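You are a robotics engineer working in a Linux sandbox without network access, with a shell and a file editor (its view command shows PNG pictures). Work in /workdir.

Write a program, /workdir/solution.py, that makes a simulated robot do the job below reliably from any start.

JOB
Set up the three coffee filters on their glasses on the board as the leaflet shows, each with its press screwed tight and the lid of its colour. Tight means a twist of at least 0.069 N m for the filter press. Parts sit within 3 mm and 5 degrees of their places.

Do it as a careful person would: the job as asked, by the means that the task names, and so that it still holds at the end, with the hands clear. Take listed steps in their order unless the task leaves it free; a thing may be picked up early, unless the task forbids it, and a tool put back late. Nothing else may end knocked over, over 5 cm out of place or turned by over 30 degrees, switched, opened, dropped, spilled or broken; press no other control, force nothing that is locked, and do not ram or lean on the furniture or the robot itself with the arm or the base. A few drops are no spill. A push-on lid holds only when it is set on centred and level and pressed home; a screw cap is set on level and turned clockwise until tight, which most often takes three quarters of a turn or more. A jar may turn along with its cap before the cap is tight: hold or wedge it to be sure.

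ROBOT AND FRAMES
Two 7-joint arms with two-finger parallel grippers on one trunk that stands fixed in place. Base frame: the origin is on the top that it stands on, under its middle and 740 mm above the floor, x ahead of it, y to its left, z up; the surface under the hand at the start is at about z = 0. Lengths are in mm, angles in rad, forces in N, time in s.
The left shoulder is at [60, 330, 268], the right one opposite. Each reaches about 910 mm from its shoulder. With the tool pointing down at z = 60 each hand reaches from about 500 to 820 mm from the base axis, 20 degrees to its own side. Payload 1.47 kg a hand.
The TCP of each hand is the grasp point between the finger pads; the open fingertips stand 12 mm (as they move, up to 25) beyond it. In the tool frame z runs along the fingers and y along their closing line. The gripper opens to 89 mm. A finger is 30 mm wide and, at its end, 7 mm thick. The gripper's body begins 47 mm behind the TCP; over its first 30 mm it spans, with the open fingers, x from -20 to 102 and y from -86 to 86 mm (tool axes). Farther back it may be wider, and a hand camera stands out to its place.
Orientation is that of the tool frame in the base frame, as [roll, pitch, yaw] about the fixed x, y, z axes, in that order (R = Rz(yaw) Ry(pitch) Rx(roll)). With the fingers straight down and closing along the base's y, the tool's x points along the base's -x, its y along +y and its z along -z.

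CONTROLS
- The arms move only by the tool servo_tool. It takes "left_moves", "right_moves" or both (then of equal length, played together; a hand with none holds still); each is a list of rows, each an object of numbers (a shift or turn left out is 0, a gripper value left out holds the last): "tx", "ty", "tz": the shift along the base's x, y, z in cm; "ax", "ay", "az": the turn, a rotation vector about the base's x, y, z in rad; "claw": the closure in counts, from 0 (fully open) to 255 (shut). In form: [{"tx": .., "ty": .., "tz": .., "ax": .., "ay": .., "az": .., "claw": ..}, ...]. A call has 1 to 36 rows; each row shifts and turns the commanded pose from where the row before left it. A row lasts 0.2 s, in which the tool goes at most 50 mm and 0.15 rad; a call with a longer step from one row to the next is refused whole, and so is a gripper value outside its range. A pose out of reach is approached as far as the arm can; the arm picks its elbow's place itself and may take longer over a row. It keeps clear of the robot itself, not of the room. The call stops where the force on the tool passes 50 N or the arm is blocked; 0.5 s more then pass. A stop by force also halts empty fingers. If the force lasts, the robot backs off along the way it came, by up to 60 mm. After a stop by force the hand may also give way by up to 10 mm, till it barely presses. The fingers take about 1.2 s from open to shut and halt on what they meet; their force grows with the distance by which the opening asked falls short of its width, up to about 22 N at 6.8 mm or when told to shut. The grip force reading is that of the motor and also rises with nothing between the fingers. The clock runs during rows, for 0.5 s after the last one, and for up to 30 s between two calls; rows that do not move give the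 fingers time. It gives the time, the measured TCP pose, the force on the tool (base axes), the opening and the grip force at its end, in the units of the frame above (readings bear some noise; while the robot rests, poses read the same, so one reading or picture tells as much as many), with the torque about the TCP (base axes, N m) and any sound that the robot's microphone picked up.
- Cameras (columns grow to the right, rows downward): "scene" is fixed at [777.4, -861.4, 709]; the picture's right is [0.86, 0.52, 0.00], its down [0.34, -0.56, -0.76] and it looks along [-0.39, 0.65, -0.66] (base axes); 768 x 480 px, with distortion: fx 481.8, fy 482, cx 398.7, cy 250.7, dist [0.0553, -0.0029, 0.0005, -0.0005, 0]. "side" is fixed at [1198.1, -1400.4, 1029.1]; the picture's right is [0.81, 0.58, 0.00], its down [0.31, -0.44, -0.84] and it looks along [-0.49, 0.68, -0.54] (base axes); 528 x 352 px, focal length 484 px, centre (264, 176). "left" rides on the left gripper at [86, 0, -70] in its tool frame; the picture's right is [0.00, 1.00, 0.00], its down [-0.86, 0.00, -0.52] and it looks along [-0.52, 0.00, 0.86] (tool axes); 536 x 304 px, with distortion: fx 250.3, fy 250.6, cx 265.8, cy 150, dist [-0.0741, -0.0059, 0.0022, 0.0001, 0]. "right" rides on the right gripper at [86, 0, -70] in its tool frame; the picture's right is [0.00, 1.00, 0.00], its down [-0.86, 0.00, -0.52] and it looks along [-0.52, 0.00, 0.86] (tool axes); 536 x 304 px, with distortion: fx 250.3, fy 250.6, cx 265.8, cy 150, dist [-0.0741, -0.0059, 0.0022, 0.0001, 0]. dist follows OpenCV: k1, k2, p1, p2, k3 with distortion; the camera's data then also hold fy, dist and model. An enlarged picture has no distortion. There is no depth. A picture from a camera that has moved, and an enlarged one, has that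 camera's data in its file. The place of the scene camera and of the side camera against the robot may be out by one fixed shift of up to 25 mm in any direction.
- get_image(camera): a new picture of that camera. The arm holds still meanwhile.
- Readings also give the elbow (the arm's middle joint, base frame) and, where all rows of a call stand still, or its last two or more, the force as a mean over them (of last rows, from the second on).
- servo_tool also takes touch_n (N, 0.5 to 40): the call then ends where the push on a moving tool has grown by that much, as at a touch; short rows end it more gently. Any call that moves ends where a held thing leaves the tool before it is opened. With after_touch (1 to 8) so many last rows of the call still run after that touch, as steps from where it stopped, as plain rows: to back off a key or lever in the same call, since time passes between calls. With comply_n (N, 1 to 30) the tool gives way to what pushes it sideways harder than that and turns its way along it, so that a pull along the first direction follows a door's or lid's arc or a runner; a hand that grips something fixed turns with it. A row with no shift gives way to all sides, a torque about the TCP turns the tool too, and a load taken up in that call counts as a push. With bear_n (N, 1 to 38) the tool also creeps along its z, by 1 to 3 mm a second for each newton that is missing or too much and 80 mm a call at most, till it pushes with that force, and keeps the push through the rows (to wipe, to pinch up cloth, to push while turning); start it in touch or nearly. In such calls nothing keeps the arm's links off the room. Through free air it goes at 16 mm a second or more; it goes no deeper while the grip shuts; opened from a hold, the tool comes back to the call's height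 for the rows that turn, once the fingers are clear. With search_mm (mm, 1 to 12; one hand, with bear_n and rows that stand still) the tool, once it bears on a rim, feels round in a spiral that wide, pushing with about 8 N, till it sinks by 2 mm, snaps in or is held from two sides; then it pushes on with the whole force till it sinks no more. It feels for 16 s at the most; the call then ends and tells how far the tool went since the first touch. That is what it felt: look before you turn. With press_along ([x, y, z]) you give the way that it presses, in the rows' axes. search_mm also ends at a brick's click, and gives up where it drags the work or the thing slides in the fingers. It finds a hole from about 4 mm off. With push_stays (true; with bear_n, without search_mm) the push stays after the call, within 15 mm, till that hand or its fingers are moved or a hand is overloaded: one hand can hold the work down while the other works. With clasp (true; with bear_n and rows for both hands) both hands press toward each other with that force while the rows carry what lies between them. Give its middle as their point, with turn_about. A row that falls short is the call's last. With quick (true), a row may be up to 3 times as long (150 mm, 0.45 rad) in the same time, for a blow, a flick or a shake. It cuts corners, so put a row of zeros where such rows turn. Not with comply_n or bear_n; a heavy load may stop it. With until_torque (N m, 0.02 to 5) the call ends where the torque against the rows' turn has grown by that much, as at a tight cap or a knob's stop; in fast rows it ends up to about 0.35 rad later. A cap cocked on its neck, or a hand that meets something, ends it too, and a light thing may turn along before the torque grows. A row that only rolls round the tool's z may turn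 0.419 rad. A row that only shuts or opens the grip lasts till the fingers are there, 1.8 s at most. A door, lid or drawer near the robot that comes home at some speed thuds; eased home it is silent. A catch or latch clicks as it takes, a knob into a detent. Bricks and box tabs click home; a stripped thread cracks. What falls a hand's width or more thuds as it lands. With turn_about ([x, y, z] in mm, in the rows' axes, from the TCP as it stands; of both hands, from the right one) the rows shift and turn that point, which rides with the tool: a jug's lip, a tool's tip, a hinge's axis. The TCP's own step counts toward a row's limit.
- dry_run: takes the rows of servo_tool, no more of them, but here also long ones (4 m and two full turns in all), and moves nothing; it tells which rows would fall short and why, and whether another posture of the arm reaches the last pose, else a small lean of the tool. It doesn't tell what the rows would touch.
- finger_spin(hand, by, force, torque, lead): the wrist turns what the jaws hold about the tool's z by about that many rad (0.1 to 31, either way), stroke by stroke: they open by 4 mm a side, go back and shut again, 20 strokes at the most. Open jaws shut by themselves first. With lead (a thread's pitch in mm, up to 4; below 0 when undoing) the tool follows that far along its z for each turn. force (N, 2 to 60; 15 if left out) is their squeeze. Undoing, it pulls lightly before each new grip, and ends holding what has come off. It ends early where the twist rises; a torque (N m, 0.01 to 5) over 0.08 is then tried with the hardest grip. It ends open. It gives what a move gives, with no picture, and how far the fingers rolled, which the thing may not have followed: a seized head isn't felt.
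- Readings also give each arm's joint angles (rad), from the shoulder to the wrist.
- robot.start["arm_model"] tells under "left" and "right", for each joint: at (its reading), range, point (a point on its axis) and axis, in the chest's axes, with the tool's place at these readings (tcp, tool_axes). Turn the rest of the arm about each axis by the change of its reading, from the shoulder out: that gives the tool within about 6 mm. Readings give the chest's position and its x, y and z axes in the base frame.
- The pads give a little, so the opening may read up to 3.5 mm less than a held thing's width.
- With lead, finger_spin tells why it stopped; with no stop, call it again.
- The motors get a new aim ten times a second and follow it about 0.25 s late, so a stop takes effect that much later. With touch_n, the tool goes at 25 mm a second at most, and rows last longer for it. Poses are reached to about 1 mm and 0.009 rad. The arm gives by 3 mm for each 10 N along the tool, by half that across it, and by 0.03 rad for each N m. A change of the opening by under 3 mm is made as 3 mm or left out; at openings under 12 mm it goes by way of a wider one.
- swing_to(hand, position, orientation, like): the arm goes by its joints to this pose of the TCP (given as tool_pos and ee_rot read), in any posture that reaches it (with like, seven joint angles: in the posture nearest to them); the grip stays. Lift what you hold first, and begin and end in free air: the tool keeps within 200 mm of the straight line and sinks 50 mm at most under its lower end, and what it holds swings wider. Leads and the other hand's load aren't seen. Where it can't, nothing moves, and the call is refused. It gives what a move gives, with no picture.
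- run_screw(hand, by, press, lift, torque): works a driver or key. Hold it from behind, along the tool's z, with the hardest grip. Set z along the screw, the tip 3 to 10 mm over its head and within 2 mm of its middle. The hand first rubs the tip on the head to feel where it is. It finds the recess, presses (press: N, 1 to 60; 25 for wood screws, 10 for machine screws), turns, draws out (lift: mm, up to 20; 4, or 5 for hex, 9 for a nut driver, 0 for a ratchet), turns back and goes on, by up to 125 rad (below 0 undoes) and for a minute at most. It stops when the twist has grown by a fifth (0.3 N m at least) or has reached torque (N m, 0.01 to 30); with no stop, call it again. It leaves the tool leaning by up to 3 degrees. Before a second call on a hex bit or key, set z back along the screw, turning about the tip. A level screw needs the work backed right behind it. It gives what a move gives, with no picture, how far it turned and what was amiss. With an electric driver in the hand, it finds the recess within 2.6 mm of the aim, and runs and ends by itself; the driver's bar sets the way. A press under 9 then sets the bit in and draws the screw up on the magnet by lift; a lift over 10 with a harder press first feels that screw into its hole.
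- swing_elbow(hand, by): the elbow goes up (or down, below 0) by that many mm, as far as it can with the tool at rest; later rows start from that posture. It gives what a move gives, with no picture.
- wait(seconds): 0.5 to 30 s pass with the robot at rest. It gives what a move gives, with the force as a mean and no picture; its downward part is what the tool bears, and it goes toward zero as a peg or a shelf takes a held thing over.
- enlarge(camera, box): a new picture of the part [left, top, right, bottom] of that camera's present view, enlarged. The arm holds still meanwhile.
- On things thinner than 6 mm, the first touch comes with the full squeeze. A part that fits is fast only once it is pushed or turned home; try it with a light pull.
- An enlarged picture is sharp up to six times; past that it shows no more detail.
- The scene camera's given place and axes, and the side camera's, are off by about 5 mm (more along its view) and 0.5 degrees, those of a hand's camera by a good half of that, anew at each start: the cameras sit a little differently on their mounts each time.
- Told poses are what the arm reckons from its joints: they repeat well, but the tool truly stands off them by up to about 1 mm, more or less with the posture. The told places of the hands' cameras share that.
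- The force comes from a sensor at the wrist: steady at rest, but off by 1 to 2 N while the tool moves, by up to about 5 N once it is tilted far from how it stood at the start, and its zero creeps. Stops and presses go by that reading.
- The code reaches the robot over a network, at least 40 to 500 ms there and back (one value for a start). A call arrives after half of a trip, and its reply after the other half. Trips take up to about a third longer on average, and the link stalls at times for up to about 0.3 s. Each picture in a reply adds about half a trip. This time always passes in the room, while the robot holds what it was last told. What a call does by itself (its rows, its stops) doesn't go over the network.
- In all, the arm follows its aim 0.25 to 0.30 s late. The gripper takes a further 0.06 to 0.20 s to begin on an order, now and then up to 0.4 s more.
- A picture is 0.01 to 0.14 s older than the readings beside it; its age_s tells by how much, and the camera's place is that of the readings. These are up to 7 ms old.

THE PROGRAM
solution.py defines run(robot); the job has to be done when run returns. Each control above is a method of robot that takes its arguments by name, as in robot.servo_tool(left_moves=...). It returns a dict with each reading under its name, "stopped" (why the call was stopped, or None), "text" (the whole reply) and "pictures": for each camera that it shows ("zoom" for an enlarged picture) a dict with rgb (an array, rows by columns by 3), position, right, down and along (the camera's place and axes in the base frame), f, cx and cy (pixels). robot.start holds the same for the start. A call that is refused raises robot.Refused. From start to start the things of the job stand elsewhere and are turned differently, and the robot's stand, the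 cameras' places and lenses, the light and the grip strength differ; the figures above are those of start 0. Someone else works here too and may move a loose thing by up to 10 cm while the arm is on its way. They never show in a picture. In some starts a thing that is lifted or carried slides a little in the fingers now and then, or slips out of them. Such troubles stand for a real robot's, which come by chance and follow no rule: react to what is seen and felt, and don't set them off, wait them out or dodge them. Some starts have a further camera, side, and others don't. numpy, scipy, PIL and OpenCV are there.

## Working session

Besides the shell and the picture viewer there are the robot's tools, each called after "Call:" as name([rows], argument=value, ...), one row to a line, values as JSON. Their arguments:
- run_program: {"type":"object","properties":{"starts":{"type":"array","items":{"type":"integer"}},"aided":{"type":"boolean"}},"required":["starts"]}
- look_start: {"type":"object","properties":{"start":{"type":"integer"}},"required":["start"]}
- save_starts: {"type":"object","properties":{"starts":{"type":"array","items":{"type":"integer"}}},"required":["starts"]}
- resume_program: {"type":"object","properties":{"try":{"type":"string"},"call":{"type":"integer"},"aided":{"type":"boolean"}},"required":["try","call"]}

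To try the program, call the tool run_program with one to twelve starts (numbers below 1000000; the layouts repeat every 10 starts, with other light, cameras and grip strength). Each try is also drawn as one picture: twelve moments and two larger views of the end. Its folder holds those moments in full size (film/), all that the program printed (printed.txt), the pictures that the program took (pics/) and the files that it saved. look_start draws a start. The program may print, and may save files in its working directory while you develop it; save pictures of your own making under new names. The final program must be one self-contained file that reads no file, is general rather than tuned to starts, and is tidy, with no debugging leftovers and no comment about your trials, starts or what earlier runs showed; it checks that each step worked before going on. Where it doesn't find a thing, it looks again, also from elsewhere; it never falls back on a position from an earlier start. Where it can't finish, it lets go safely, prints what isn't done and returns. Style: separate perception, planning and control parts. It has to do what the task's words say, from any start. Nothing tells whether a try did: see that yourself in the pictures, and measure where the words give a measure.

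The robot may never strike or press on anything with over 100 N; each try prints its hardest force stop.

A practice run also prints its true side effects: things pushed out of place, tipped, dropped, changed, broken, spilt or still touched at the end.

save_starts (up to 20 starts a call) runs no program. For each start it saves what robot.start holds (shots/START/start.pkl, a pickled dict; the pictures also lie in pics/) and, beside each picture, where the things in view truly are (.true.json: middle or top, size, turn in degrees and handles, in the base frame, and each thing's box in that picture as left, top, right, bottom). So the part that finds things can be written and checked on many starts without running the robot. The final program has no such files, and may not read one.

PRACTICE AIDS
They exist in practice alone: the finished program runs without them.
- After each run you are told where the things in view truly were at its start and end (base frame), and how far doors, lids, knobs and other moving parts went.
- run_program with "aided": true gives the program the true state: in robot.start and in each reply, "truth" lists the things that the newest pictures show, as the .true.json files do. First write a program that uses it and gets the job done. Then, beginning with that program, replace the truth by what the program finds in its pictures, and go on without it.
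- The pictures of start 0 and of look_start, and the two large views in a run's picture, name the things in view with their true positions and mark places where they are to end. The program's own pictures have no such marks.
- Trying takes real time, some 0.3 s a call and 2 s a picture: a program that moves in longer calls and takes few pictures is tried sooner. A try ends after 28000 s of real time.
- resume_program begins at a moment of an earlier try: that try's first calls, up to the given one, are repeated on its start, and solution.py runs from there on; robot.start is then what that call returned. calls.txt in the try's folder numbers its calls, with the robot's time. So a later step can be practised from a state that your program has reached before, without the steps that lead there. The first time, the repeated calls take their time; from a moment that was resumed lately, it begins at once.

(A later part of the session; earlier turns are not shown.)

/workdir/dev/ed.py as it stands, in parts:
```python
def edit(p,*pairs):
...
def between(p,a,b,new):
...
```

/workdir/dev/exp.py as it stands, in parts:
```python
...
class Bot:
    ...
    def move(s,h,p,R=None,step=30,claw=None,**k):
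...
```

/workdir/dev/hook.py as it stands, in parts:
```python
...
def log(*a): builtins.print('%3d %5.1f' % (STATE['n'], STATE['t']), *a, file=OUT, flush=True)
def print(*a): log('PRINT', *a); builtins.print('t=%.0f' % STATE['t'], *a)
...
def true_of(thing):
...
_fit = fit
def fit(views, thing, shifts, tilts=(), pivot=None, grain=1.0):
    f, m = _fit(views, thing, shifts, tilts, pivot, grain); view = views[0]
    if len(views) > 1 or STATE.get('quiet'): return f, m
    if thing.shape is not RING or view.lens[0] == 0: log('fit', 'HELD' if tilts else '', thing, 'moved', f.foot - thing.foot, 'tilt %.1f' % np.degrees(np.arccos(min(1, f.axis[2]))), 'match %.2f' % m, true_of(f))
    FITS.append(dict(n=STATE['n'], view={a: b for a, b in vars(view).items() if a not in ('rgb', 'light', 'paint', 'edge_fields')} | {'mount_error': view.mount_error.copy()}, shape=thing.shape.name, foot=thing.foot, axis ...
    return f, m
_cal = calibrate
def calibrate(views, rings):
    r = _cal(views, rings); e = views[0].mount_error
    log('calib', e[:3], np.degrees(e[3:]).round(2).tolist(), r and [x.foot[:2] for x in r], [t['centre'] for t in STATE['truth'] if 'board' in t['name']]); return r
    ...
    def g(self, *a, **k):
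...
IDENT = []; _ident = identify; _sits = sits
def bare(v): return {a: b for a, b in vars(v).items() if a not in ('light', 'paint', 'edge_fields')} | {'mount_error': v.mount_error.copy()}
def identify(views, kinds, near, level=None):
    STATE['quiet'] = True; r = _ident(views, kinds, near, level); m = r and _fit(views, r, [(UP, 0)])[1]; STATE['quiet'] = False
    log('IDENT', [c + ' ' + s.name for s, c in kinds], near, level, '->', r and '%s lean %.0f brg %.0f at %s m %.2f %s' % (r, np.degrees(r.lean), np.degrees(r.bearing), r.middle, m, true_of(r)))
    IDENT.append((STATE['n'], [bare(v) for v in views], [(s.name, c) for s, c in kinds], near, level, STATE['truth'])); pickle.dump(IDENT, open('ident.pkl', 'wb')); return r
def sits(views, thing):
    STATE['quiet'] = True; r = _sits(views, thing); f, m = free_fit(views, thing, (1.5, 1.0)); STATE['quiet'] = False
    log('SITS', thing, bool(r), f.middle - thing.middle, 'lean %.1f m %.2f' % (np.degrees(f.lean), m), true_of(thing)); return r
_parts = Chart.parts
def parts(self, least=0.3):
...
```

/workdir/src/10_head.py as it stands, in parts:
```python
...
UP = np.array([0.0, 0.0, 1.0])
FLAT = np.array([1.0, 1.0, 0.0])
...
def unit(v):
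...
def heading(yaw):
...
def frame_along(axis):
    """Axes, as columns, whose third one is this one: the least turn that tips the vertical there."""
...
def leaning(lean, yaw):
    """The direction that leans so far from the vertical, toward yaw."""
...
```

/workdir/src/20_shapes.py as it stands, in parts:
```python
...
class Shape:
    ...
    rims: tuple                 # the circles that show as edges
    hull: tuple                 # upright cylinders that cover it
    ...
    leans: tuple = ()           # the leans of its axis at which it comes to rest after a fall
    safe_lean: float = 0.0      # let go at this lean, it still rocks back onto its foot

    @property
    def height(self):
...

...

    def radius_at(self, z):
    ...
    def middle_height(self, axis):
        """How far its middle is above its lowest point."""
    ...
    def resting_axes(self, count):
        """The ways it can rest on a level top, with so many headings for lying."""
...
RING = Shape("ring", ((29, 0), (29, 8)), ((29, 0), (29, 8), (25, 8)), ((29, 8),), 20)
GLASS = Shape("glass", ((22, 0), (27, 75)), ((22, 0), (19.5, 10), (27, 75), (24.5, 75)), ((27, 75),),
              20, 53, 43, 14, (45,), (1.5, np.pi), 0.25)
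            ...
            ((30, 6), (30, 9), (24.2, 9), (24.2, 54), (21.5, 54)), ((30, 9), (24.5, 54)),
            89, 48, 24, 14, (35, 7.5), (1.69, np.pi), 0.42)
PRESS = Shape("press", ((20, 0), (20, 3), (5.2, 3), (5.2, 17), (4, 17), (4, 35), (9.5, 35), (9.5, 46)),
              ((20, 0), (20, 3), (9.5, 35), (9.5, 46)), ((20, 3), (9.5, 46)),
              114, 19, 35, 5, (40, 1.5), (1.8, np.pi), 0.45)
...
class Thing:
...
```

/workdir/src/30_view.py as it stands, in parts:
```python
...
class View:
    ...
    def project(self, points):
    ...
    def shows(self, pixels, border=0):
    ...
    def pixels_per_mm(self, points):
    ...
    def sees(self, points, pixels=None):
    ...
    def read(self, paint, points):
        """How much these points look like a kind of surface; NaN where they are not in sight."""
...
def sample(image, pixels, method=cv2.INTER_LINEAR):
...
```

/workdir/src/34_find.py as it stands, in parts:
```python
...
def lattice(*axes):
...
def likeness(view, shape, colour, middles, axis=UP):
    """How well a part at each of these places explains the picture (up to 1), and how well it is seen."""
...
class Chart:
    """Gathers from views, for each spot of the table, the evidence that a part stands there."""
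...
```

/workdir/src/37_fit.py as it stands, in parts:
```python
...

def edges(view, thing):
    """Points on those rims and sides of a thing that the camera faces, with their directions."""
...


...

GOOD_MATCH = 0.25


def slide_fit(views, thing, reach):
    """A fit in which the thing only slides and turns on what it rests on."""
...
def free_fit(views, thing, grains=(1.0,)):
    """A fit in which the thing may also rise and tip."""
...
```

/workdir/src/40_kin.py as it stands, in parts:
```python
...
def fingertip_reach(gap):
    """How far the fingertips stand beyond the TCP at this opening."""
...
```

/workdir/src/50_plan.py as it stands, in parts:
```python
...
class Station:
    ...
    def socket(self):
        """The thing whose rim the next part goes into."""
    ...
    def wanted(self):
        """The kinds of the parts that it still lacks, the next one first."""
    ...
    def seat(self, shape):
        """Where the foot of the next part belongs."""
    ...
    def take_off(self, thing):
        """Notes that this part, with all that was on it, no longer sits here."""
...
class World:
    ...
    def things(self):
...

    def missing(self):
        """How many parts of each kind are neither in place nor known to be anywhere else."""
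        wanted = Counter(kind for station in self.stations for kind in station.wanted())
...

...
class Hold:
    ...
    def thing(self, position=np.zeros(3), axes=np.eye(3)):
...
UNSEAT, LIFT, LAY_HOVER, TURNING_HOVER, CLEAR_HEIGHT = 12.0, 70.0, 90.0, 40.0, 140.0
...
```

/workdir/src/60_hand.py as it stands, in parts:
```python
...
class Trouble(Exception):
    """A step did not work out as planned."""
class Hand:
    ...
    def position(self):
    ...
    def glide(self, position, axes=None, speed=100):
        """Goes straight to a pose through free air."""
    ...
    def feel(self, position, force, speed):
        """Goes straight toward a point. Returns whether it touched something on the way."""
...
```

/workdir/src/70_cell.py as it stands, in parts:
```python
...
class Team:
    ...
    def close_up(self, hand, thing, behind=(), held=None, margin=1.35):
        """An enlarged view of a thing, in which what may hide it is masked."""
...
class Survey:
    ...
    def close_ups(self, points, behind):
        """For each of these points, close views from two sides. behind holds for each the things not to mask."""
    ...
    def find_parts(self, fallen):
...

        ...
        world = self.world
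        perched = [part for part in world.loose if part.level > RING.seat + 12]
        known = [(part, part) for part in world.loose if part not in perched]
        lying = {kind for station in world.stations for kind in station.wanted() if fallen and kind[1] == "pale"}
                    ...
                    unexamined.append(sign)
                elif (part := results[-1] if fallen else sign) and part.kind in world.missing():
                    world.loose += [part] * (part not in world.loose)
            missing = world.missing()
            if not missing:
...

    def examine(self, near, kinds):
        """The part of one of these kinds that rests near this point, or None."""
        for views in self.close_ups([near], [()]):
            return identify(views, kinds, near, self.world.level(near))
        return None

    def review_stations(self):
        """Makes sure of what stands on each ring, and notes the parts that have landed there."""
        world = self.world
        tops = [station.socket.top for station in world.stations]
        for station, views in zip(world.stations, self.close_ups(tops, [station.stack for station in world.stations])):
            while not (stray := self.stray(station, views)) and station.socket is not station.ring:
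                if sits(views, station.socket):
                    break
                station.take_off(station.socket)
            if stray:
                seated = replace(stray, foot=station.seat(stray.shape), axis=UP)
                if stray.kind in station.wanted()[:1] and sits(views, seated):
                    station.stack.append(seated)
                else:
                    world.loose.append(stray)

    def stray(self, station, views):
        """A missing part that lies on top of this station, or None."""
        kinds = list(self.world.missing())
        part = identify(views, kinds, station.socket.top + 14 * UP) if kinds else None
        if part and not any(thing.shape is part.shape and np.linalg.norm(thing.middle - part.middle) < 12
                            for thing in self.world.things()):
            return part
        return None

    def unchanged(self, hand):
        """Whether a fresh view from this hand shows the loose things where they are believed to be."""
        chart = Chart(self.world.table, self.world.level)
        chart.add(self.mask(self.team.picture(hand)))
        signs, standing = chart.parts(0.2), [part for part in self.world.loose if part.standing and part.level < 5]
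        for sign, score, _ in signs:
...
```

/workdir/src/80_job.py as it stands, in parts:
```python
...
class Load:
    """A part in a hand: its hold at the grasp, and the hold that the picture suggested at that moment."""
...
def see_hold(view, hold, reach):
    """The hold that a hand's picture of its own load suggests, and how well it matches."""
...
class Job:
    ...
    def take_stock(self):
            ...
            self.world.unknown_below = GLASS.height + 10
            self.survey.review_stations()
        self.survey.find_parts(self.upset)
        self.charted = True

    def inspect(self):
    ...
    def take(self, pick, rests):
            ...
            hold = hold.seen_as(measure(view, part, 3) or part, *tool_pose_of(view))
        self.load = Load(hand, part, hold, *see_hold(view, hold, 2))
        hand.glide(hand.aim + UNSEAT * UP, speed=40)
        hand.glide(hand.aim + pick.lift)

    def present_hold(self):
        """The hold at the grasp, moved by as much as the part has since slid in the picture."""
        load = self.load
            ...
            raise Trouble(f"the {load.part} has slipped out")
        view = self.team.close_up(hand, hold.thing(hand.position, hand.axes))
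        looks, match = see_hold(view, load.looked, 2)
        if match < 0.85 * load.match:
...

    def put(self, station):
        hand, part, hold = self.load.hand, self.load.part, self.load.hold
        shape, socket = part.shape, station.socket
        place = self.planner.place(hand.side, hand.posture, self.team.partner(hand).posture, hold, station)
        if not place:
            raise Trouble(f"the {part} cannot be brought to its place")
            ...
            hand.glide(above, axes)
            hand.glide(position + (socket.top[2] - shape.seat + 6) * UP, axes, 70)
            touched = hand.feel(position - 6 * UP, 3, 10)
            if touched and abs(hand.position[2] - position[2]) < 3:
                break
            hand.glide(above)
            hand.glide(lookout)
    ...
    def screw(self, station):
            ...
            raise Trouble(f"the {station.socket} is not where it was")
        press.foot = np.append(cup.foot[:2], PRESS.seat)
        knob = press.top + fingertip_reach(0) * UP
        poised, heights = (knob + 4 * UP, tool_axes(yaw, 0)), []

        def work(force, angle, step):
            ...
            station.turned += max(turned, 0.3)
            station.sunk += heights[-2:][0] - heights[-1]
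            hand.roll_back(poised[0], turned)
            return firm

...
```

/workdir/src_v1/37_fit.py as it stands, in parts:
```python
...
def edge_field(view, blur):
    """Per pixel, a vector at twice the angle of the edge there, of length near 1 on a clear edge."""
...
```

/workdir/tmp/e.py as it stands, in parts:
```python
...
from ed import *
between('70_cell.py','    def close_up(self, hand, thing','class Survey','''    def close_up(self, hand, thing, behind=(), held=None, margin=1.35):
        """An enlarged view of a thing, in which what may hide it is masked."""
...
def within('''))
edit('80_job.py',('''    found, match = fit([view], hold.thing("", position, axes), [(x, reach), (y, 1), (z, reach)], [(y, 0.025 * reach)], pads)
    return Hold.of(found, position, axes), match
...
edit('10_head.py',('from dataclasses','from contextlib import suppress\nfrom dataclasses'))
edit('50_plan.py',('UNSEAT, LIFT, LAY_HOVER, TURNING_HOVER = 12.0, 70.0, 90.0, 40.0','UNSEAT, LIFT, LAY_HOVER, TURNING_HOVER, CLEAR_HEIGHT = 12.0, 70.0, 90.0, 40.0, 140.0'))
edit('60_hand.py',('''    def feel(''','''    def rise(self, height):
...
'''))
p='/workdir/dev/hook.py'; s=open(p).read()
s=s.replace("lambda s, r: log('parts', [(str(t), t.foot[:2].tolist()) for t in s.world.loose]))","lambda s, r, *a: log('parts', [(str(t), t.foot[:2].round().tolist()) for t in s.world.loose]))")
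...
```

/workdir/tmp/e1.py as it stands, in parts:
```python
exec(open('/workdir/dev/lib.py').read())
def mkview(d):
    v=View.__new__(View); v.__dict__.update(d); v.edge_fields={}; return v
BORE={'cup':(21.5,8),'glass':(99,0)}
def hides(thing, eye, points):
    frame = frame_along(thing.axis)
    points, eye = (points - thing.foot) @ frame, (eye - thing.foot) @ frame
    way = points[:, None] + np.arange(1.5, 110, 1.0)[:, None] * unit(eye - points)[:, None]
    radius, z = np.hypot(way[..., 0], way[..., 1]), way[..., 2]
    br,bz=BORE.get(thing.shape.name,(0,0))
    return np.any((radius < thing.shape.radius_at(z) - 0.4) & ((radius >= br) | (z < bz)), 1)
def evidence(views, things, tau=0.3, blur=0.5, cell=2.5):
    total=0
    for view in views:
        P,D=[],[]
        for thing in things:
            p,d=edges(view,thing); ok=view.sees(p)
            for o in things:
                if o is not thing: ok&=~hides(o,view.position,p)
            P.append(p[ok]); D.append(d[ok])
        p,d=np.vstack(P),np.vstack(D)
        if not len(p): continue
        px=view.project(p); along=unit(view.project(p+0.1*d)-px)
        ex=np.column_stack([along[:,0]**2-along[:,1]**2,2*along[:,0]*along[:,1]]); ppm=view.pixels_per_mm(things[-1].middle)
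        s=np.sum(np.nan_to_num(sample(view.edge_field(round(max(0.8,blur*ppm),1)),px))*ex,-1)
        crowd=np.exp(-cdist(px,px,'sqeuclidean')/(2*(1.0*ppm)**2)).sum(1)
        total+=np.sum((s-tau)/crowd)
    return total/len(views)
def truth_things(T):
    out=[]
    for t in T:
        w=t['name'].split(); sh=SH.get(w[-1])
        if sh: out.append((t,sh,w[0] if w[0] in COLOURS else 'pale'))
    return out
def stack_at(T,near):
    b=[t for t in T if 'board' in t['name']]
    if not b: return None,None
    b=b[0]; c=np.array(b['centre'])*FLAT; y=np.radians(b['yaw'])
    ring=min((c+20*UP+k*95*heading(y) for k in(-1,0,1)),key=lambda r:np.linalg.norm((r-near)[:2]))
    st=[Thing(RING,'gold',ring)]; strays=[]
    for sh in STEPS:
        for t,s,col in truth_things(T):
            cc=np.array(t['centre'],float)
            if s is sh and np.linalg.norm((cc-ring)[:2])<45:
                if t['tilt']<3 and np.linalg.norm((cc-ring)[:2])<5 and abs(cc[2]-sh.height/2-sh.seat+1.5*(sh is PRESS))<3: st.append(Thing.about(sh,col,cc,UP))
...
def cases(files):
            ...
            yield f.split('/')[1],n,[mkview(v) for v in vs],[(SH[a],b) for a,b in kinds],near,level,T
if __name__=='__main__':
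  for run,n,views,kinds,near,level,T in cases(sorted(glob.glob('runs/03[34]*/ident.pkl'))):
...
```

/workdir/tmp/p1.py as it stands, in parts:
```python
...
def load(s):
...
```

```bash
cd /workdir && cat > tmp/e2.py <<'EOF'
__name__='x'; exec(open('/workdir/tmp/e1.py').read())
def identify2(views, kinds, near, level=None, known=()):
    def seen_likeness(shape, colour, middles, axis):
        scores, shares = np.stack([likeness(view, shape, colour, middles, axis) for view in views], 1)
        return (scores * shares).sum(0) / (shares.sum(0) + 0.25)
    base=evidence(views,list(known)) if known else 0
    def best_fit(poses, fitting):
        guesses = []
        for shape, colour, axis, middles in poses:
            scores = seen_likeness(shape, colour, middles, axis) * (middles[:, 2] > shape.middle_height(axis) - 4)
            guesses.append((scores.max(), Thing.about(shape, colour, middles[scores.argmax()], axis)))
        fits = [(*fitting(guess), score) for score, guess in sorted(guesses, key=lambda g: -g[0])[:20] if score > 0.3]
        return [(f,m,s,evidence(views,[*known,f])-base) for f,m,s in fits if f.level > -5]
    A=B=[]
    if level is not None:
        about = near * FLAT + lattice(*[np.arange(-20, 21, 4)] * 2, (level,))
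        A = best_fit([(shape, colour, axis, about + shape.middle_height(axis) * UP) for shape, colour in kinds
                                for axis in shape.resting_axes(24)], lambda guess: slide_fit(views, guess, 4))
    if not A or max(a[1] for a in A) < 0.4:
        about = near + lattice(*[np.arange(-24, 25, 6)] * 3)
        axes = [leaning(np.arccos(1 - i / 45), 2.4 * i) for i in range(91)]
        B = best_fit([(shape, colour, axis, about) for shape, colour in kinds for axis in axes], lambda guess: free_fit(views, guess, (2.5, 1.0)))
    return A,B
def desc(c,T):
    if not c: return '-'
    f,m,s,e=c; tt=[t for t in T if t['name'].endswith(f.shape.name) and (f.colour=='pale' or f.colour in t['name'])]
    t=min(tt,key=lambda t:np.linalg.norm(t['centre']-f.middle)) if tt else None
    return '%s ln %.0f m %.2f s %.2f ev %.0f d %s'%(f.shape.name,np.degrees(f.lean),m,s,e,t and '%.0f/%d'%(np.linalg.norm(t['centre']-f.middle),t['tilt']))
part=int(sys.argv[1]); i=0
for run,n,views,kinds,near,level,T in cases(sorted(glob.glob('runs/03[34]*/ident.pkl'))):
    i+=1
    if i%2!=part or (run.endswith('20') and n>760) or n>800: continue
    st=[]
    if level is None:
        st,strays=stack_at(T,near)
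        if st is None: continue
        st=[slide_fit(views,t,3)[0] for t in st]
    t0=time.time(); A,B=identify2(views,kinds,near,level,st)
    print(run[4:],n,level,len(st),'|',' || '.join(desc(max(X,key=k,default=None),T) for X in (A,B) for k in (lambda c:c[1]+0.3*c[2],lambda c:c[3]) if X),'t %.0f'%(time.time()-t0),flush=True)
EOF
(python3 tmp/e2.py 0 > tmp/e2_0.txt 2>&1 &  python3 tmp/e2.py 1 > tmp/e2_1.txt 2>&1; wait); cat tmp/e2_?.txt | sort -k1,1 -k2,2n | cut -c1-200
```

```text
start20 93 None 1 |  t 1
start20 93 None 1 |  t 1
start20 93 None 1 |  t 2
start20 107 0 0 | press ln 103 m 0.08 s 0.59 ev -21 d 434/0 || press ln 103 m 0.13 s 0.39 ev -12 d 400/0 || press ln 35 m 0.15 s 0.48 ev -13 d 430/0 || press ln 24 m 0.18 s 0.36 ev -11 d 439/0 t 11
start20 120 0 0 | glass ln 86 m 0.47 s 0.89 ev 30 d 1/86 || glass ln 86 m 0.42 s 0.66 ev 31 d 1/86 t 2
start20 205 0 0 | glass ln 0 m 0.53 s 0.82 ev 49 d 2/0 || glass ln 0 m 0.53 s 0.82 ev 49 d 2/0 t 2
start20 280 None 2 |  t 2
start20 280 None 2 | cup ln 17 m 0.66 s 0.43 ev 75 d 2/17 || cup ln 17 m 0.66 s 0.43 ev 75 d 2/17 t 11
start20 319 0 0 | cup ln 0 m 0.75 s 0.73 ev 83 d 2/0 || cup ln 0 m 0.75 s 0.73 ev 83 d 2/0 t 2
start20 398 None 3 |  t 2
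start20 398 None 3 | press ln 167 m 0.23 s 0.35 ev -17 d 284/0 || press ln 162 m 0.22 s 0.36 ev -17 d 284/0 t 11
start20 398 None 3 | press ln 54 m 0.12 s 0.31 ev -35 d 373/0 || press ln 54 m 0.12 s 0.31 ev -35 d 373/0 t 2
start20 410 0 0 | press ln 103 m 0.47 s 0.61 ev 21 d 1/104 || press ln 103 m 0.47 s 0.61 ev 21 d 1/104 t 1
start20 583 0 0 | press ln 0 m 0.56 s 0.84 ev 21 d 2/0 || press ln 0 m 0.56 s 0.84 ev 21 d 2/0 t 1
start20 681 None 4 |  t 3
start20 681 None 4 | lid ln 134 m 0.36 s 0.30 ev -47 d 1659/123 || lid ln 134 m 0.36 s 0.30 ev -47 d 1659/123 t 4
start20 711 None 4 |  t 2
start20 711 None 4 |  t 3
start20 711 None 4 | lid ln 111 m 0.40 s 0.40 ev -8 d 1694/123 || lid ln 10 m 0.36 s 0.47 ev 0 d 1678/123 t 11
start20 741 None 4 |  t 2
start20 741 None 4 | lid ln 133 m 0.45 s 0.34 ev -47 d 1643/123 || lid ln 105 m 0.32 s 0.31 ev -30 d 1647/123 t 12
start6 81 None 1 | glass ln 133 m 0.26 s 0.32 ev -10 d 103/0 || glass ln 128 m 0.26 s 0.31 ev -9 d 106/0 t 7
start6 84 None 1 |  t 1
start6 84 None 1 |  t 1
start6 84 None 1 |  t 2
start6 93 0 0 | glass ln 86 m 0.50 s 0.81 ev 25 d 1/86 || glass ln 86 m 0.50 s 0.79 ev 25 d 1/86 t 1
start6 101 0 0 | glass ln 0 m 0.51 s 0.84 ev 42 d 1/0 || glass ln 0 m 0.51 s 0.84 ev 42 d 1/0 t 1
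start6 102 0 0 | glass ln 86 m 0.46 s 0.85 ev 24 d 1/86 || glass ln 86 m 0.46 s 0.72 ev 24 d 1/86 t 1
start6 109 0 0 | glass ln 86 m 0.22 s 0.38 ev -7 d 148/0 || glass ln 86 m 0.22 s 0.38 ev -7 d 148/0 || press ln 160 m 0.20 s 0.57 ev -9 d 391/0 || press ln 155 m 0.18 s 0.51 ev -8 d 391/0 t 13
start6 112 0 0 | press ln 0 m 0.51 s 0.77 ev 16 d 1/0 || press ln 0 m 0.51 s 0.77 ev 16 d 1/0 t 1
start6 195 0 0 | glass ln 0 m 0.48 s 0.57 ev 35 d 1/0 || glass ln 0 m 0.48 s 0.57 ev 35 d 1/0 t 1
start6 199 0 0 | glass ln 0 m 0.50 s 0.58 ev 41 d 1/0 || glass ln 0 m 0.50 s 0.58 ev 41 d 1/0 t 1
start6 247 None 2 | cup ln 0 m 0.67 s 0.73 ev 86 d 0/0 || cup ln 0 m 0.67 s 0.72 ev 86 d 1/0 t 13
start6 255 None 2 |  t 2
start6 259 20 0 | press ln 103 m 0.15 s 0.34 ev -10 d 181/0 || press ln 103 m 0.15 s 0.34 ev -10 d 181/0 || press ln 165 m 0.70 s 0.43 ev 13 d 188/0 || press ln 165 m 0.70 s 0.43 ev 13 d 188/0 t 13
start6 308 0 0 | cup ln 0 m 0.72 s 0.73 ev 78 d 0/0 || cup ln 0 m 0.72 s 0.73 ev 78 d 0/0 t 2
start6 417 None 3 | press ln 110 m 0.09 s 0.34 ev -37 d 257/0 || press ln 110 m 0.09 s 0.34 ev -37 d 257/0 t 3
start6 417 None 3 | press ln 42 m 0.17 s 0.34 ev -44 d 177/0 || press ln 80 m 0.11 s 0.32 ev -38 d 182/0 t 2
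start6 417 None 3 | press ln 59 m 0.21 s 0.45 ev -12 d 187/0 || press ln 59 m 0.21 s 0.45 ev -12 d 187/0 t 6
start6 433 0 0 | press ln 103 m 0.12 s 0.42 ev -12 d 18/0 || press ln 103 m 0.12 s 0.38 ev -12 d 17/0 || press ln 0 m 0.67 s 0.58 ev 14 d 1/0 || press ln 0 m 0.67 s 0.58 ev 14 d 1/0 t 11
start6 553 None 2 |  t 2
start6 553 None 3 |  t 2
start6 553 None 4 | press ln 154 m 0.46 s 0.45 ev -7 d 19/0 || press ln 174 m 0.46 s 0.43 ev 1 d 20/0 t 11
start6 566 0 0 | cup ln 0 m 0.73 s 0.57 ev 76 d 1/0 || cup ln 0 m 0.73 s 0.57 ev 76 d 1/0 t 2
start6 575 0 0 | press ln 0 m 0.55 s 0.73 ev 18 d 0/0 || press ln 0 m 0.55 s 0.73 ev 18 d 0/0 t 1
start6 597 None 4 | press ln 161 m 0.50 s 0.33 ev -10 d 17/0 || press ln 161 m 0.50 s 0.33 ev -10 d 17/0 t 11
start6 634 None 4 | press ln 168 m 0.48 s 0.36 ev 7 d 17/0 || press ln 168 m 0.48 s 0.36 ev 7 d 17/0 t 11
start6 663 None 4 | press ln 146 m 0.44 s 0.33 ev -25 d 18/0 || press ln 126 m 0.29 s 0.36 ev -13 d 15/0 t 11
start6 692 None 2 | press ln 146 m 0.31 s 0.57 ev -22 d 111/0 || press ln 146 m 0.31 s 0.57 ev -22 d 111/0 t 9
start6 692 None 4 | press ln 158 m 0.48 s 0.40 ev -7 d 7/0 || press ln 148 m 0.43 s 0.40 ev -5 d 22/0 t 11
start6 711 0 0 | press ln 180 m 0.31 s 0.32 ev -0 d 24/0 || press ln 180 m 0.31 s 0.32 ev -0 d 24/0 || press ln 164 m 0.42 s 0.42 ev 5 d 20/0 || press ln 156 m 0.42 s 0.37 ev 7 d 26/0 t 13
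start6 774 None 2 |  t 2
start6 774 None 3 |  t 2
start6 774 None 4 |  t 2
start6 786 0 0 | cup ln 0 m 0.71 s 0.56 ev 77 d 1/0 || cup ln 0 m 0.71 s 0.56 ev 77 d 1/0 t 1
```

```bash
cd /workdir && cat > tmp/ed1.py <<'EOF'
import sys; sys.path.insert(0,'/workdir/dev')
from ed import *
edit('20_shapes.py',
("""    safe_lean: float = 0.0      # let go at this lean, it still rocks back onto its foot
""","""    safe_lean: float = 0.0      # let go at this lean, it still rocks back onto its foot
    bore: tuple = (0, 0)        # the hollow that is open at its top
"""),
("89, 48, 24, 14, (35, 7.5), (1.69, np.pi), 0.42)","89, 48, 24, 14, (35, 7.5), (1.69, np.pi), 0.42, (21.5, 8))"))

between('37_fit.py','def edges(view, thing):','def fit(views','''def hides(thing, eye, points):
    """Which of these points lie behind a thing, as seen from this eye. An upright glass is seen through."""
    shape, frame = thing.shape, frame_along(thing.axis)
    if shape is GLASS and thing.lean < 0.8:
        return np.zeros(len(points), bool)
    way = ((points - thing.foot) @ frame)[:, None] + np.arange(1.5, 90)[:, None] * (unit(eye - points) @ frame)[:, None]
    radius, z = np.hypot(way[..., 0], way[..., 1]), way[..., 2]
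    return np.any((radius < shape.radius_at(z) - 0.4) & ((radius >= shape.bore[0]) | (z < shape.bore[1])), 1)


def edges(view, thing, others=()):
    """Points on those rims and sides of a thing that neither it nor the others hide, with their directions."""
    shape, frame = thing.shape, frame_along(thing.axis)
    eye = (view.position - thing.foot) @ frame
    points, directions = [], []
    for radius, z in shape.rims:
        angles = np.linspace(0, 2 * np.pi, int(2.5 * radius), endpoint=False)
        points.append(radius * heading(angles) + z * UP)
        directions.append(heading(angles + np.pi / 2))
    for (low_radius, low), (high_radius, high) in zip(shape.outline, shape.outline[1:]):
        if high - low < 3:
            continue
        z, slope = np.arange(low + 1, high, 2.5), (high_radius - low_radius) / (high - low)
        radius = low_radius + slope * (z - low)
        cosine = (radius + slope * (eye[2] - z)) / (np.hypot(*eye[:2]) + 1e-6)
        z, radius, cosine = (x[np.abs(cosine) < 1] for x in (z, radius, cosine))
        for sign in (-1, 1):
            outward = heading(np.arctan2(eye[1], eye[0]) + sign * np.arccos(cosine))
            points.append(radius[:, None] * outward + z[:, None] * UP)
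            directions.append(slope * outward + UP)
    points, directions = thing.foot + np.vstack(points) @ frame.T, np.vstack(directions) @ frame.T
    hidden = np.any([hides(body, view.position, points) for body in {thing, *others}], 0)
    return np.stack([points, directions])[:, ~hidden]


def traces(view, points, directions):
    """The pixels of these edges, and what the edge field should hold there."""
    pixels = view.project(points)
    x, y = unit(view.project(points + 0.1 * directions) - pixels).T
    return pixels, np.column_stack([x * x - y * y, 2 * x * y])


def support(view, pixels, expected, blur):
    """How clearly the picture shows each of these edges (-1 to 1); blur is in pixels."""
    return np.sum(np.nan_to_num(sample(view.edge_field(round(max(0.8, blur), 1)), pixels)) * expected, -1)


def edge_score(view, thing, moves, pivot, blur):
    """A function that rates amounts of small moves of a thing by how well its edges then lie on the picture's."""
    points, directions = edges(view, thing)
    seen = view.sees(points)
    if seen.sum() < min(0.3 * len(seen), 30):
        return None
    points, blur = points[seen], blur * view.pixels_per_mm(thing.middle)
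    pixels, expected = traces(view, points, directions[seen])
    motion = np.array([view.project(points + move[:3] + np.cross(move[3:], points - pivot)) - pixels for move in moves])
    return lambda amounts: support(view, pixels + np.tensordot(amounts, motion, 1), expected, blur).mean(-1)


def evidence(views, part, known):
    """How many more edge points of a picture are accounted for with this part than by the known things alone.

    Edges that it should show but that are missing count against it, as do those that it should hide.
    """
    def worth(view, lines):
        if not lines.size:
            return 0.0
        (pixels, expected), scale = traces(view, *lines), view.pixels_per_mm(part.middle)
        crowding = np.exp(-cdist(pixels, pixels, "sqeuclidean") / (2 * scale ** 2)).sum(1)
        return np.sum((support(view, pixels, expected, 0.5 * scale) - 0.3) / crowding)

    gains = []
    for view in views:
        own = edges(view, part, known)
        rest = np.hstack([own[:, :0], *(edges(view, thing, known) for thing in known)])
        rest = rest[:, view.shows(view.project(rest[0]))] if known else rest
        both = np.hstack([own[:, view.sees(own[0])], rest[:, ~hides(part, view.position, rest[0])]])
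        gains.append(worth(view, both) - worth(view, rest))
    return np.mean(gains)


''')
between('37_fit.py','def sits(views','def calibrate(','''def sits(views, thing, known):
    """Whether a thing stands just where it should among the known ones."""
    found, _ = free_fit(views, thing, (1.5, 1.0))
    return found.lean < 0.07 and np.all(np.abs(found.middle - thing.middle) < 3.5) and evidence(views, found, known) > 0


def identify(views, kinds, near, known, level=None):
    """A part of one of these kinds, other than the known things, whose middle is near this point; or None.

    Given the level of a top, the ways to rest on that are tried before all other poses.
    """
    def seen_likeness(shape, colour, middles, axis):
        scores, shares = np.stack([likeness(view, shape, colour, middles, axis) for view in views], 1)
        return (scores * shares).sum(0) / (shares.sum(0) + 0.25)

    def best_fit(poses, fitting):
        guesses = []
        for shape, colour, axis, middles in poses:
            scores = seen_likeness(shape, colour, middles, axis) * (middles[:, 2] > shape.middle_height(axis) - 4)
            guesses.append((scores.max(), Thing.about(shape, colour, middles[scores.argmax()], axis)))
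        fits = [fitting(guess)[0] for score, guess in sorted(guesses, key=lambda g: -g[0])[:20] if score > 0.3]
        fits = [found for found in fits if found.level > -5 and not any(coincide(found, thing) for thing in known)]
        return max(((found, evidence(views, found, known)) for found in fits), key=lambda f: f[1], default=(None, 0.0))

    part, weight = None, 0.0
    if level is not None:
        about = near * FLAT + lattice(*[np.arange(-20, 21, 4)] * 2, (level,))
        part, weight = best_fit([(shape, colour, axis, about + shape.middle_height(axis) * UP) for shape, colour in kinds
                                 for axis in shape.resting_axes(24)], lambda guess: slide_fit(views, guess, 4))
    if weight < AMPLE_EVIDENCE:
        about = near + lattice(*[np.arange(-24, 25, 6)] * 3)
        axes = [leaning(np.arccos(1 - i / 45), 2.4 * i) for i in range(91)]
        leant, its_weight = best_fit([(shape, colour, axis, about) for shape, colour in kinds for axis in axes],
                                     lambda guess: free_fit(views, guess, (2.5, 1.0)))
        if its_weight > max(weight, 0) + LEAST_EVIDENCE:
            return leant
    return part if weight > LEAST_EVIDENCE / 2 else None


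def coincide(one, another):
    return one.shape is another.shape and np.linalg.norm(one.middle - another.middle) < 0.6 * one.shape.radius + 8


''')
edit('37_fit.py',("GOOD_MATCH = 0.25\n","GOOD_MATCH, LEAST_EVIDENCE, AMPLE_EVIDENCE = 0.25, 9, 18\n"))

between('70_cell.py','    def examine(self','    def unchanged(','''    def examine(self, near, kinds):
        """The part of one of these kinds, not yet known, that rests near this point; or None."""
        known = [thing for thing in self.world.things() if np.linalg.norm((thing.middle - near) * FLAT) < 90]
        for views in self.close_ups([near], [()]):
            return identify(views, kinds, near, known, self.world.level(near))
        return None

    def review_stations(self):
        """Makes sure of what stands on each ring, and notes the parts that have landed there."""
        stations = self.world.stations
        views = self.close_ups([station.socket.top for station in stations], [station.stack for station in stations])
        if not views:
            raise Trouble("the board cannot be seen")
        for station, its_views in zip(stations, views):
            while not self.finds_part_on(station, its_views) and (doubted := self.doubted(station, its_views)):
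                station.take_off(doubted)

    def finds_part_on(self, station, views):
        """Looks for a missing part on top of this station, and notes it as seated or as loose."""
        kinds, known = list(self.world.missing()), [slide_fit(views, thing, 3)[0] for thing in station.stack]
        for kind in station.wanted()[:1]:
            if kind in kinds and sits(views, seated := Thing(*kind, station.seat(kind[0])), known):
                station.stack.append(seated)
                return True
        if stray := kinds and identify(views, kinds, station.socket.top + 14 * UP, known):
            self.world.loose.append(stray)
        return bool(stray)

    @staticmethod
    def doubted(station, views):
        """The top part of this station, unless it is seen to sit well. A tight press counts as one with its cup."""
        top = station.socket if station.tight else station.stack[-1]
        known = [slide_fit(views, thing, 3)[0] for thing in station.stack if thing is not top]
        return None if top is station.ring or sits(views, top, known) else top

''')
edit('70_cell.py',
("""                elif (part := results[-1] if fallen else sign) and part.kind in world.missing():
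                    world.loose += [part] * (part not in world.loose)
""","""                elif (part := results[-1] if fallen else sign) and part.kind in world.missing():
                    world.loose += [part] * (not any(coincide(part, listed) for listed in world.loose))
"""))
edit('80_job.py',
("""            touched = hand.feel(position - 6 * UP, 3, 10)
            if touched and abs(hand.position[2] - position[2]) < 3:
                break
""","""            if hand.feel(position - 12 * UP, 3, 10) and hand.position[2] - position[2] < depth / 2:
                break
"""),
("""        shape, socket = part.shape, station.socket
""","""        shape, socket = part.shape, station.socket
        depth = socket.top[2] - shape.seat
"""),
("hand.glide(position + (socket.top[2] - shape.seat + 6) * UP, axes, 70)","hand.glide(position + (depth + 6) * UP, axes, 70)"),
("""        self.load = Load(hand, part, hold, *see_hold(view, hold, 2))
        hand.glide(hand.aim + UNSEAT * UP, speed=40)
""","""        self.load = Load(hand, part, hold, *see_hold(view, hold, 2))
        hand.glide(hand.aim + UNSEAT * UP, speed=40)
        if self.load.match < GOOD_MATCH:
            self.load = Load(hand, part, hold, *see_hold(self.view_of_load(), hold, 2))
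"""),
("""    def present_hold(self):
""","""    def view_of_load(self):
        hand = self.load.hand
        return self.team.close_up(hand, self.load.hold.thing(hand.position, hand.axes))

    def present_hold(self):
"""),
("""        view = self.team.close_up(hand, hold.thing(hand.position, hand.axes))
        looks""","""        view = self.view_of_load()
        looks"""))
EOF
python3 tmp/ed1.py && python3 - <<'EOF'
s=open('/workdir/dev/hook.py').read()
i=s.index("def identify(views"); j=s.index("_parts = Chart.parts")
s=s[:i]+'''def pack(t): return (t.shape.name, t.colour, t.foot, t.axis)
def identify(views, kinds, near, known, level=None):
    STATE['quiet'] = True; r = _ident(views, kinds, near, known, level); m = r and _fit(views, r, [(UP, 0)])[1]; STATE['quiet'] = False
    log('IDENT', [c + ' ' + s.name for s, c in kinds], near, level, '->', r and '%s lean %.0f brg %.0f at %s m %.2f ev %.0f %s' % (r, np.degrees(r.lean), np.degrees(r.bearing), r.middle, m, evidence(views, r, known), true_of(r)))
    IDENT.append((STATE['n'], [bare(v) for v in views], [(s.name, c) for s, c in kinds], near, level, STATE['truth'], [pack(t) for t in known])); pickle.dump(IDENT, open('ident.pkl', 'wb')); return r
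def sits(views, thing, known):
    STATE['quiet'] = True; r = _sits(views, thing, known); f, m = free_fit(views, thing, (1.5, 1.0)); STATE['quiet'] = False
    log('SITS', thing, bool(r), f.middle - thing.middle, 'lean %.1f m %.2f ev %.0f' % (np.degrees(f.lean), m, evidence(views, f, known)), true_of(thing)); return r
'''+s[j:]
open('/workdir/dev/hook.py','w').write(s)
EOF
cat > tmp/e3.py <<'EOF'
exec(open('/workdir/dev/lib.py').read())
src=open('/workdir/tmp/e1.py').read(); exec(src[src.index('def mkview'):src.index('BORE')]); exec(src[src.index('def truth_things'):src.index("if __name__")])
part=int(sys.argv[1]); i=0
for run,n,views,kinds,near,level,T in cases(sorted(glob.glob('runs/03[34]*/ident.pkl'))):
    i+=1
    if i%2!=part or (run.endswith('20') and n>760) or n>800: continue
    st,strays=stack_at(T,near)
    if st is None or np.linalg.norm((st[0].foot-near)[:2])>90: st=[]
    if level is None: st=[slide_fit(views,t,3)[0] for t in st]
    t0=time.time(); f=identify(views,kinds,near,st,level); o=''
    if f:
        t=min((t for t in T if t['name'].endswith(f.shape.name)),key=lambda t:np.linalg.norm(t['centre']-f.middle))
        o='%s ln %.0f ev %.0f d %.0f/%d'%(f,np.degrees(f.lean),evidence(views,f,st),np.linalg.norm(t['centre']-f.middle),t['tilt'])
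    if level is None and len(st)>1: o+=' [top %s sits %s ev %.0f]'%(st[-1].shape.name,sits(views,st[-1],st[:-1]),evidence(views,st[-1],st[:-1]))
    if o: print(run[4:],n,level,o,'t %.0f'%(time.time()-t0),flush=True)
EOF
(python3 tmp/e3.py 0 > tmp/e2_0.txt 2>&1 &  python3 tmp/e3.py 1 > tmp/e2_1.txt 2>&1; wait); cat tmp/e2_?.txt | sort -k1,1 -k2,2n | cut -c1-150
```

```text
start20 120 0 glass ln 86 ev 31 d 1/86 t 1
start20 205 0 glass ln 0 ev 49 d 2/0 t 2
start20 280 None  [top glass sits True ev 36] t 3
start20 280 None gold cup ln 17 ev 79 d 2/17 [top glass sits True ev 12] t 13
start20 319 0 gold cup ln 0 ev 83 d 2/0 t 1
start20 398 None  [top cup sits True ev 72] t 8
start20 398 None  [top cup sits True ev 76] t 2
start20 398 None  [top cup sits True ev 76] t 3
start20 410 0 press ln 103 ev 21 d 1/104 t 1
start20 583 0 press ln 0 ev 21 d 2/0 t 1
start20 681 None  [top press sits False ev 14] t 3
start20 681 None  [top press sits True ev 11] t 2
start20 711 None  [top press sits False ev 12] t 2
start20 711 None  [top press sits False ev 13] t 12
start20 711 None  [top press sits True ev 11] t 2
start20 741 None  [top press sits False ev 15] t 10
start20 741 None  [top press sits True ev 17] t 3
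start6 93 0 glass ln 86 ev 25 d 1/86 t 1
start6 101 0 glass ln 0 ev 42 d 1/0 t 1
start6 102 0 glass ln 86 ev 24 d 1/86 t 1
start6 112 0 press ln 0 ev 16 d 1/0 t 10
start6 195 0 glass ln 0 ev 35 d 1/0 t 1
start6 199 0 glass ln 0 ev 41 d 1/0 t 1
start6 247 None red cup ln 0 ev 92 d 1/0 [top glass sits False ev -8] t 14
start6 255 None  [top glass sits True ev 38] t 4
start6 308 0 red cup ln 0 ev 78 d 0/0 t 2
start6 417 None  [top cup sits True ev 80] t 4
start6 417 None  [top cup sits True ev 86] t 3
start6 417 None  [top cup sits True ev 89] t 6
start6 433 0 press ln 0 ev 14 d 1/0 t 11
start6 553 None  [top cup sits True ev 63] t 3
start6 553 None  [top glass sits True ev 52] t 2
start6 553 None  [top press sits True ev 11] t 11
start6 566 0 gold cup ln 0 ev 76 d 1/0 t 2
start6 575 0 press ln 0 ev 18 d 0/0 t 12
start6 597 None  [top press sits True ev 14] t 10
start6 634 None  [top press sits True ev 10] t 10
start6 663 None  [top press sits False ev 9] t 9
start6 692 None  [top glass sits True ev 41] t 8
start6 692 None  [top press sits True ev 10] t 11
start6 774 None  [top cup sits True ev 100] t 2
start6 774 None  [top glass sits True ev 21] t 2
start6 774 None  [top press sits True ev 14] t 2
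start6 786 0 gold cup ln 0 ev 77 d 1/0 t 2
```

```bash
cd /workdir && cat > tmp/ed2.py <<'EOF'
import sys; sys.path.insert(0,'/workdir/dev')
from ed import *
between('37_fit.py','def sits(views','def identify(','''def sits(views, thing, known):
    """Whether a thing stands upright just where it should among the known ones."""
    upright, _ = fit(views, thing, [(axis, 3) for axis in np.eye(3)])
    leant, _ = free_fit(views, thing, (1.5, 1.0))
    weight = evidence(views, upright, known)
    return (weight > 0 and np.all(np.abs(upright.foot - thing.foot) < 3.5)
            and (leant.lean < 0.06 or evidence(views, leant, known) < weight + LEAST_EVIDENCE))


''')
edit('70_cell.py',
("""        stations = self.world.stations
        views = self.close_ups([station.socket.top for station in stations], [station.stack for station in stations])
        if not views:
            raise Trouble("the board cannot be seen")
""","""        stations, perched = self.world.stations, self.world.perched()
        views = self.close_ups([station.socket.top for station in stations],
                               [station.stack + perched for station in stations])
        if not views:
            raise Trouble("the board cannot be seen")
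        self.world.loose = [part for part in self.world.loose if part not in perched]
"""),
("        perched = [part for part in world.loose if part.level > RING.seat + 12]\n","        perched = world.perched()\n"))
edit('50_plan.py',
("""    def missing(self):
""","""    def perched(self):
        \"\"\"The loose parts that have landed on a station.\"\"\"
        return [part for part in self.loose if part.level > RING.seat + 12]

    def missing(self):
"""))
edit('80_job.py',
("""            station.sunk += heights[-2:][0] - heights[-1]
""","""            station.sunk += heights[-2:][0] - heights[-1]
            press.foot = np.append(press.foot[:2], PRESS.seat - np.clip(station.sunk, 0, 3))
"""),
("""        press.foot = np.append(cup.foot[:2], PRESS.seat)
        knob = press.top + fingertip_reach(0) * UP
""","""        knob = np.append(cup.foot[:2], PRESS.seat + PRESS.height + fingertip_reach(0))
"""),
("press.foot = np.append(press.foot[:2], PRESS.seat - np.clip","press.foot = np.append(cup.foot[:2], PRESS.seat - np.clip"),
("""        self.survey.review_stations()
        self.inspected = True
""","""        self.survey.review_stations()
        self.inspected, self.charted = True, not self.world.missing()
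        self.upset |= not self.charted
"""))
EOF
python3 tmp/ed2.py; sed -i 's/t0=time.time(); f=identify(views,kinds,near,st,level)/t0=time.time(); f=None/' tmp/e3.py; (python3 tmp/e3.py 0 > tmp/e2_0.txt 2>&1 &  python3 tmp/e3.py 1 > tmp/e2_1.txt 2>&1; wait); cat tmp/e2_?.txt | sort -k1,1 -k2,2n | cut -c1-150 | grep -v True; grep -c True tmp/e2_?.txt; grep -n "def turning" -A6 src/50_plan.py | grep working
```

```text
start6 247 None  [top glass sits False ev -8] t 1
tmp/e2_0.txt:13
tmp/e2_1.txt:14
452-        working = station.stack[-1].top + fingertip_reach(0) * UP
453-        q, which = self.postures(side, working, tool_axes(yaws, 0))
```

```bash
cd /workdir && ls runs | tail -22 | tr '\n' ' '; grep -h -A1 "HELD lid" runs/03[0-4]*/out.txt runs/02[5-9]*/out.txt | grep -E "HELD lid|SLID" | cut -c1-130 | tail -60
```

```text
025_start4 025_start5 026_start1 026_start20 026_start22 026_start24 026_start6 026_start7 026_start8 026_start9 027_start7 028_start7 029_start7 030_start7 031_start7 032_start20 032_start6 032_start9 033_start20 033_start6 034_start20 034_start6 667 1041.2 fit HELD lid moved [-0.5  0.6 -0.5] tilt 1.6 match 0.79 err [-0.3  0.  -1. ] tilt 0
672 1047.9 fit HELD lid moved [-0.  -0.1 -0.1] tilt 1.1 match 0.74 err [ 0.1  0.7 -0.7] tilt 0
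690 1071.0 fit HELD lid moved [-0.5  0.2 -0.4] tilt 1.1 match 0.81 err [-0.3 -0.5 -0.9] tilt 0
696 1080.2 fit HELD lid moved [-0.3 -0.2 -0. ] tilt 1.9 match 0.78 err [ 0.6 -0.9 -1.2] tilt 0
715 1107.6 fit HELD lid moved [-0.1 -0.1 -2.6] tilt 0.2 match 0.83 err [-1.   0.3 -3.2] tilt 0
721 1117.0 fit HELD lid moved [-0.1  0.   1.6] tilt 0.2 match 0.81 err [-0.7 -0.6 -1. ] tilt 0
608 817.5 fit HELD lid moved [-0.4  0.2 -0.1] tilt 1.8 match 0.84 err [ 0.7  0.4 -0.6] tilt 0
613 823.9 fit HELD lid moved [-0.  -0.  -0.1] tilt 1.7 match 0.80 err [0.2 0.8 0.2] tilt 0
633 845.7 fit HELD lid moved [-0.4  0.8 -0.7] tilt 1.7 match 0.82 err [ 0.3  0.8 -1.2] tilt 0
639 853.9 fit HELD lid moved [-0.  -0.1 -0.4] tilt 0.8 match 0.72 err [ 0.6  0.9 -1.5] tilt 0
659 875.2 fit HELD lid moved [-0.4  0.2 -0.5] tilt 1.3 match 0.82 err [ 0.3  0.5 -1. ] tilt 0
665 883.3 fit HELD lid moved [-0.2 -0.1  0.2] tilt 1.1 match 0.81 err [ 0.3 -0.  -0. ] tilt 0
454 744.9 fit HELD lid moved [-0.2 -0.   0.5] tilt 1.3 match 0.80 err [ 0.3 -0.  -0. ] tilt 0
460 754.2 fit HELD lid moved [0.4 0.3 0.1] tilt 1.1 match 0.75 err [-0.7 -0.7  0.8] tilt 0
460 754.2 SLID [0.5 0.  0.1] -2.417165698208155
481 781.6 fit HELD lid moved [-0.4 -0.2  0. ] tilt 1.4 match 0.77 err [ 0.1  0.5 -0.5] tilt 0
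487 790.5 fit HELD lid moved [ 0.  -0.   0.1] tilt 1.3 match 0.75 err [-0.2 -0.4  0.2] tilt 0
507 817.8 fit HELD lid moved [ 0.1 -0.   0.2] tilt 0.3 match 0.82 err [-0.3  0.  -0.3] tilt 0
513 826.9 fit HELD lid moved [-0.   0.1 -1.9] tilt 0.9 match 0.83 err [-0.   0.5 -2.4] tilt 0
513 826.9 SLID [-1.   0.   1.7] -0.3580986219567696
430 690.7 fit HELD lid moved [ 0.5 -0.2 -0.9] tilt 0.0 match 0.80 err [ 1.5 -0.9 -1.4] tilt 0
435 697.3 fit HELD lid moved [ 0.6 -0.1 -0.3] tilt 1.7 match 0.75 err [ 1.9 -0.4 -0.9] tilt 0
453 719.4 fit HELD lid moved [ 0.7 -0.1 -0.3] tilt 1.4 match 0.82 err [ 1.3 -0.7 -0.8] tilt 0
459 727.4 fit HELD lid moved [ 0.2 -0.  -0.5] tilt 1.2 match 0.73 err [ 1.8 -0.2 -0.9] tilt 0
479 753.9 fit HELD lid moved [-0.6  0.3 -1.4] tilt 1.2 match 0.81 err [-0.3 -1.5 -1.9] tilt 0
485 763.4 fit HELD lid moved [-0.2 -0.3 -0.2] tilt 0.8 match 0.78 err [-0.1  0.5 -1.2] tilt 0
413 578.0 fit HELD lid moved [-0.5 -0.5 -0.7] tilt 0.9 match 0.81 err [-0.8  0.2 -1.2] tilt 0
418 584.5 fit HELD lid moved [ 0.3 -0.3 -2.1] tilt 0.7 match 0.76 err [-1.5  0.9 -0.7] tilt 0
418 584.5 SLID [0.4 0.  2.1] -0.26857396646757165
437 605.5 fit HELD lid moved [-0.5 -0.5 -0.7] tilt 1.4 match 0.83 err [-0.6  0.6 -1.2] tilt 0
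443 612.5 fit HELD lid moved [0.  0.1 0.1] tilt 1.5 match 0.76 err [-1.1  1.3 -0.4] tilt 0
462 634.2 fit HELD lid moved [-0.1  0.4  0.1] tilt 1.9 match 0.83 err [-1.4  0.6 -0.5] tilt 0
467 640.4 fit HELD lid moved [-0.2  0.  -5. ] tilt 1.5 match 0.80 err [-0.7  1.3 -0.1] tilt 0
467 640.4 SLID [-1.4  0.   4.8] -0.35809862195676323
452 626.0 fit HELD lid moved [-1.2  0.5 -2.1] tilt 1.1 match 0.80 err [-0.6  1.5 -2.6] tilt 0
457 632.3 fit HELD lid moved [ 0.  -0.1  0.1] tilt 1.0 match 0.75 err [ 0.8  1.8 -1.8] tilt 0
477 653.4 fit HELD lid moved [-1.2  0.3 -1.4] tilt 1.9 match 0.80 err [ 0.1  1.7 -1.9] tilt 0
483 661.4 fit HELD lid moved [-0.1 -0.4 -0.4] tilt 2.0 match 0.80 err [ 0.6  0.6 -1.8] tilt 0
501 681.6 fit HELD lid moved [-0.1  0.2 -4.4] tilt 0.4 match 0.84 err [-0.3  2.8 -4.9] tilt 0
507 689.9 fit HELD lid moved [-0.2  0.3 -0.2] tilt 0.3 match 0.83 err [ 0.5  1.5 -4. ] tilt 0
466 670.1 fit HELD lid moved [-0.  -0.1  1.7] tilt 1.7 match 0.81 err [ 0.1 -1.2  1.2] tilt 0
471 677.1 fit HELD lid moved [ 0.2  0.2 -1.1] tilt 0.7 match 0.81 err [-0.7 -0.1  0.8] tilt 0
491 699.6 fit HELD lid moved [-0.2  0.1  0.9] tilt 2.1 match 0.80 err [ 0.  -1.5  0.4] tilt 0
497 707.7 fit HELD lid moved [-1.7 -1.   0.2] tilt 3.7 match 0.72 err [-1.5  0.1  1. ] tilt 0
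497 707.7 SLID [ 1.9  0.  -0.2] -5.729577951308236
504 716.1 fit HELD lid moved [-1.9 -1.1 -0.2] tilt 1.0 match 0.69 err [-0.7 -0.2  1.1] tilt 5
504 716.1 SLID [ 2.2  0.  -0. ] -6.714349161689339
524 739.1 fit HELD lid moved [0.1 0.  1.5] tilt 1.3 match 0.82 err [ 0.4 -1.4  1. ] tilt 0
530 747.8 fit HELD lid moved [-0.  -0.1 -0.1] tilt 1.3 match 0.79 err [-1.2  0.3  1.4] tilt 0
497 794.9 fit HELD lid moved [-0.6 -0.8 -2.1] tilt 0.0 match 0.77 err [ 0.3  0.4 -2.6] tilt 0
503 802.5 fit HELD lid moved [1.  0.  0.3] tilt 3.3 match 0.69 err [ 0.6 -0.2 -1.4] tilt 0
503 802.5 SLID [ 1.   0.  -0.3] -3.222887597610878
522 825.8 fit HELD lid moved [-1.1 -0.8 -2. ] tilt 1.2 match 0.77 err [ 0.3  0.8 -2.5] tilt 0
528 834.6 fit HELD lid moved [-0.1  0.2 -0.6] tilt 0.8 match 0.72 err [ 1.  -0.2 -2.5] tilt 0
528 834.6 SLID [0.3 0.  0.6] -2.1485917317405923
546 858.2 fit HELD lid moved [-1.  -1.  -2.3] tilt 0.9 match 0.78 err [ 1.1  1.1 -2.8] tilt 0
551 866.7 fit HELD lid moved [-0.4 -1.3 -0. ] tilt 4.0 match 0.72 err [ 1.1  0.8 -1.7] tilt 0
551 866.7 SLID [1.4 0.  0. ] -5.01338070739471
558 876.2 fit HELD lid moved [ 0.1 -0.   0.1] tilt 3.3 match 0.69 err [ 1.2  0.2 -1.9] tilt 7
558 876.2 SLID [ 0.   0.  -0.1] -2.77526432016493
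```

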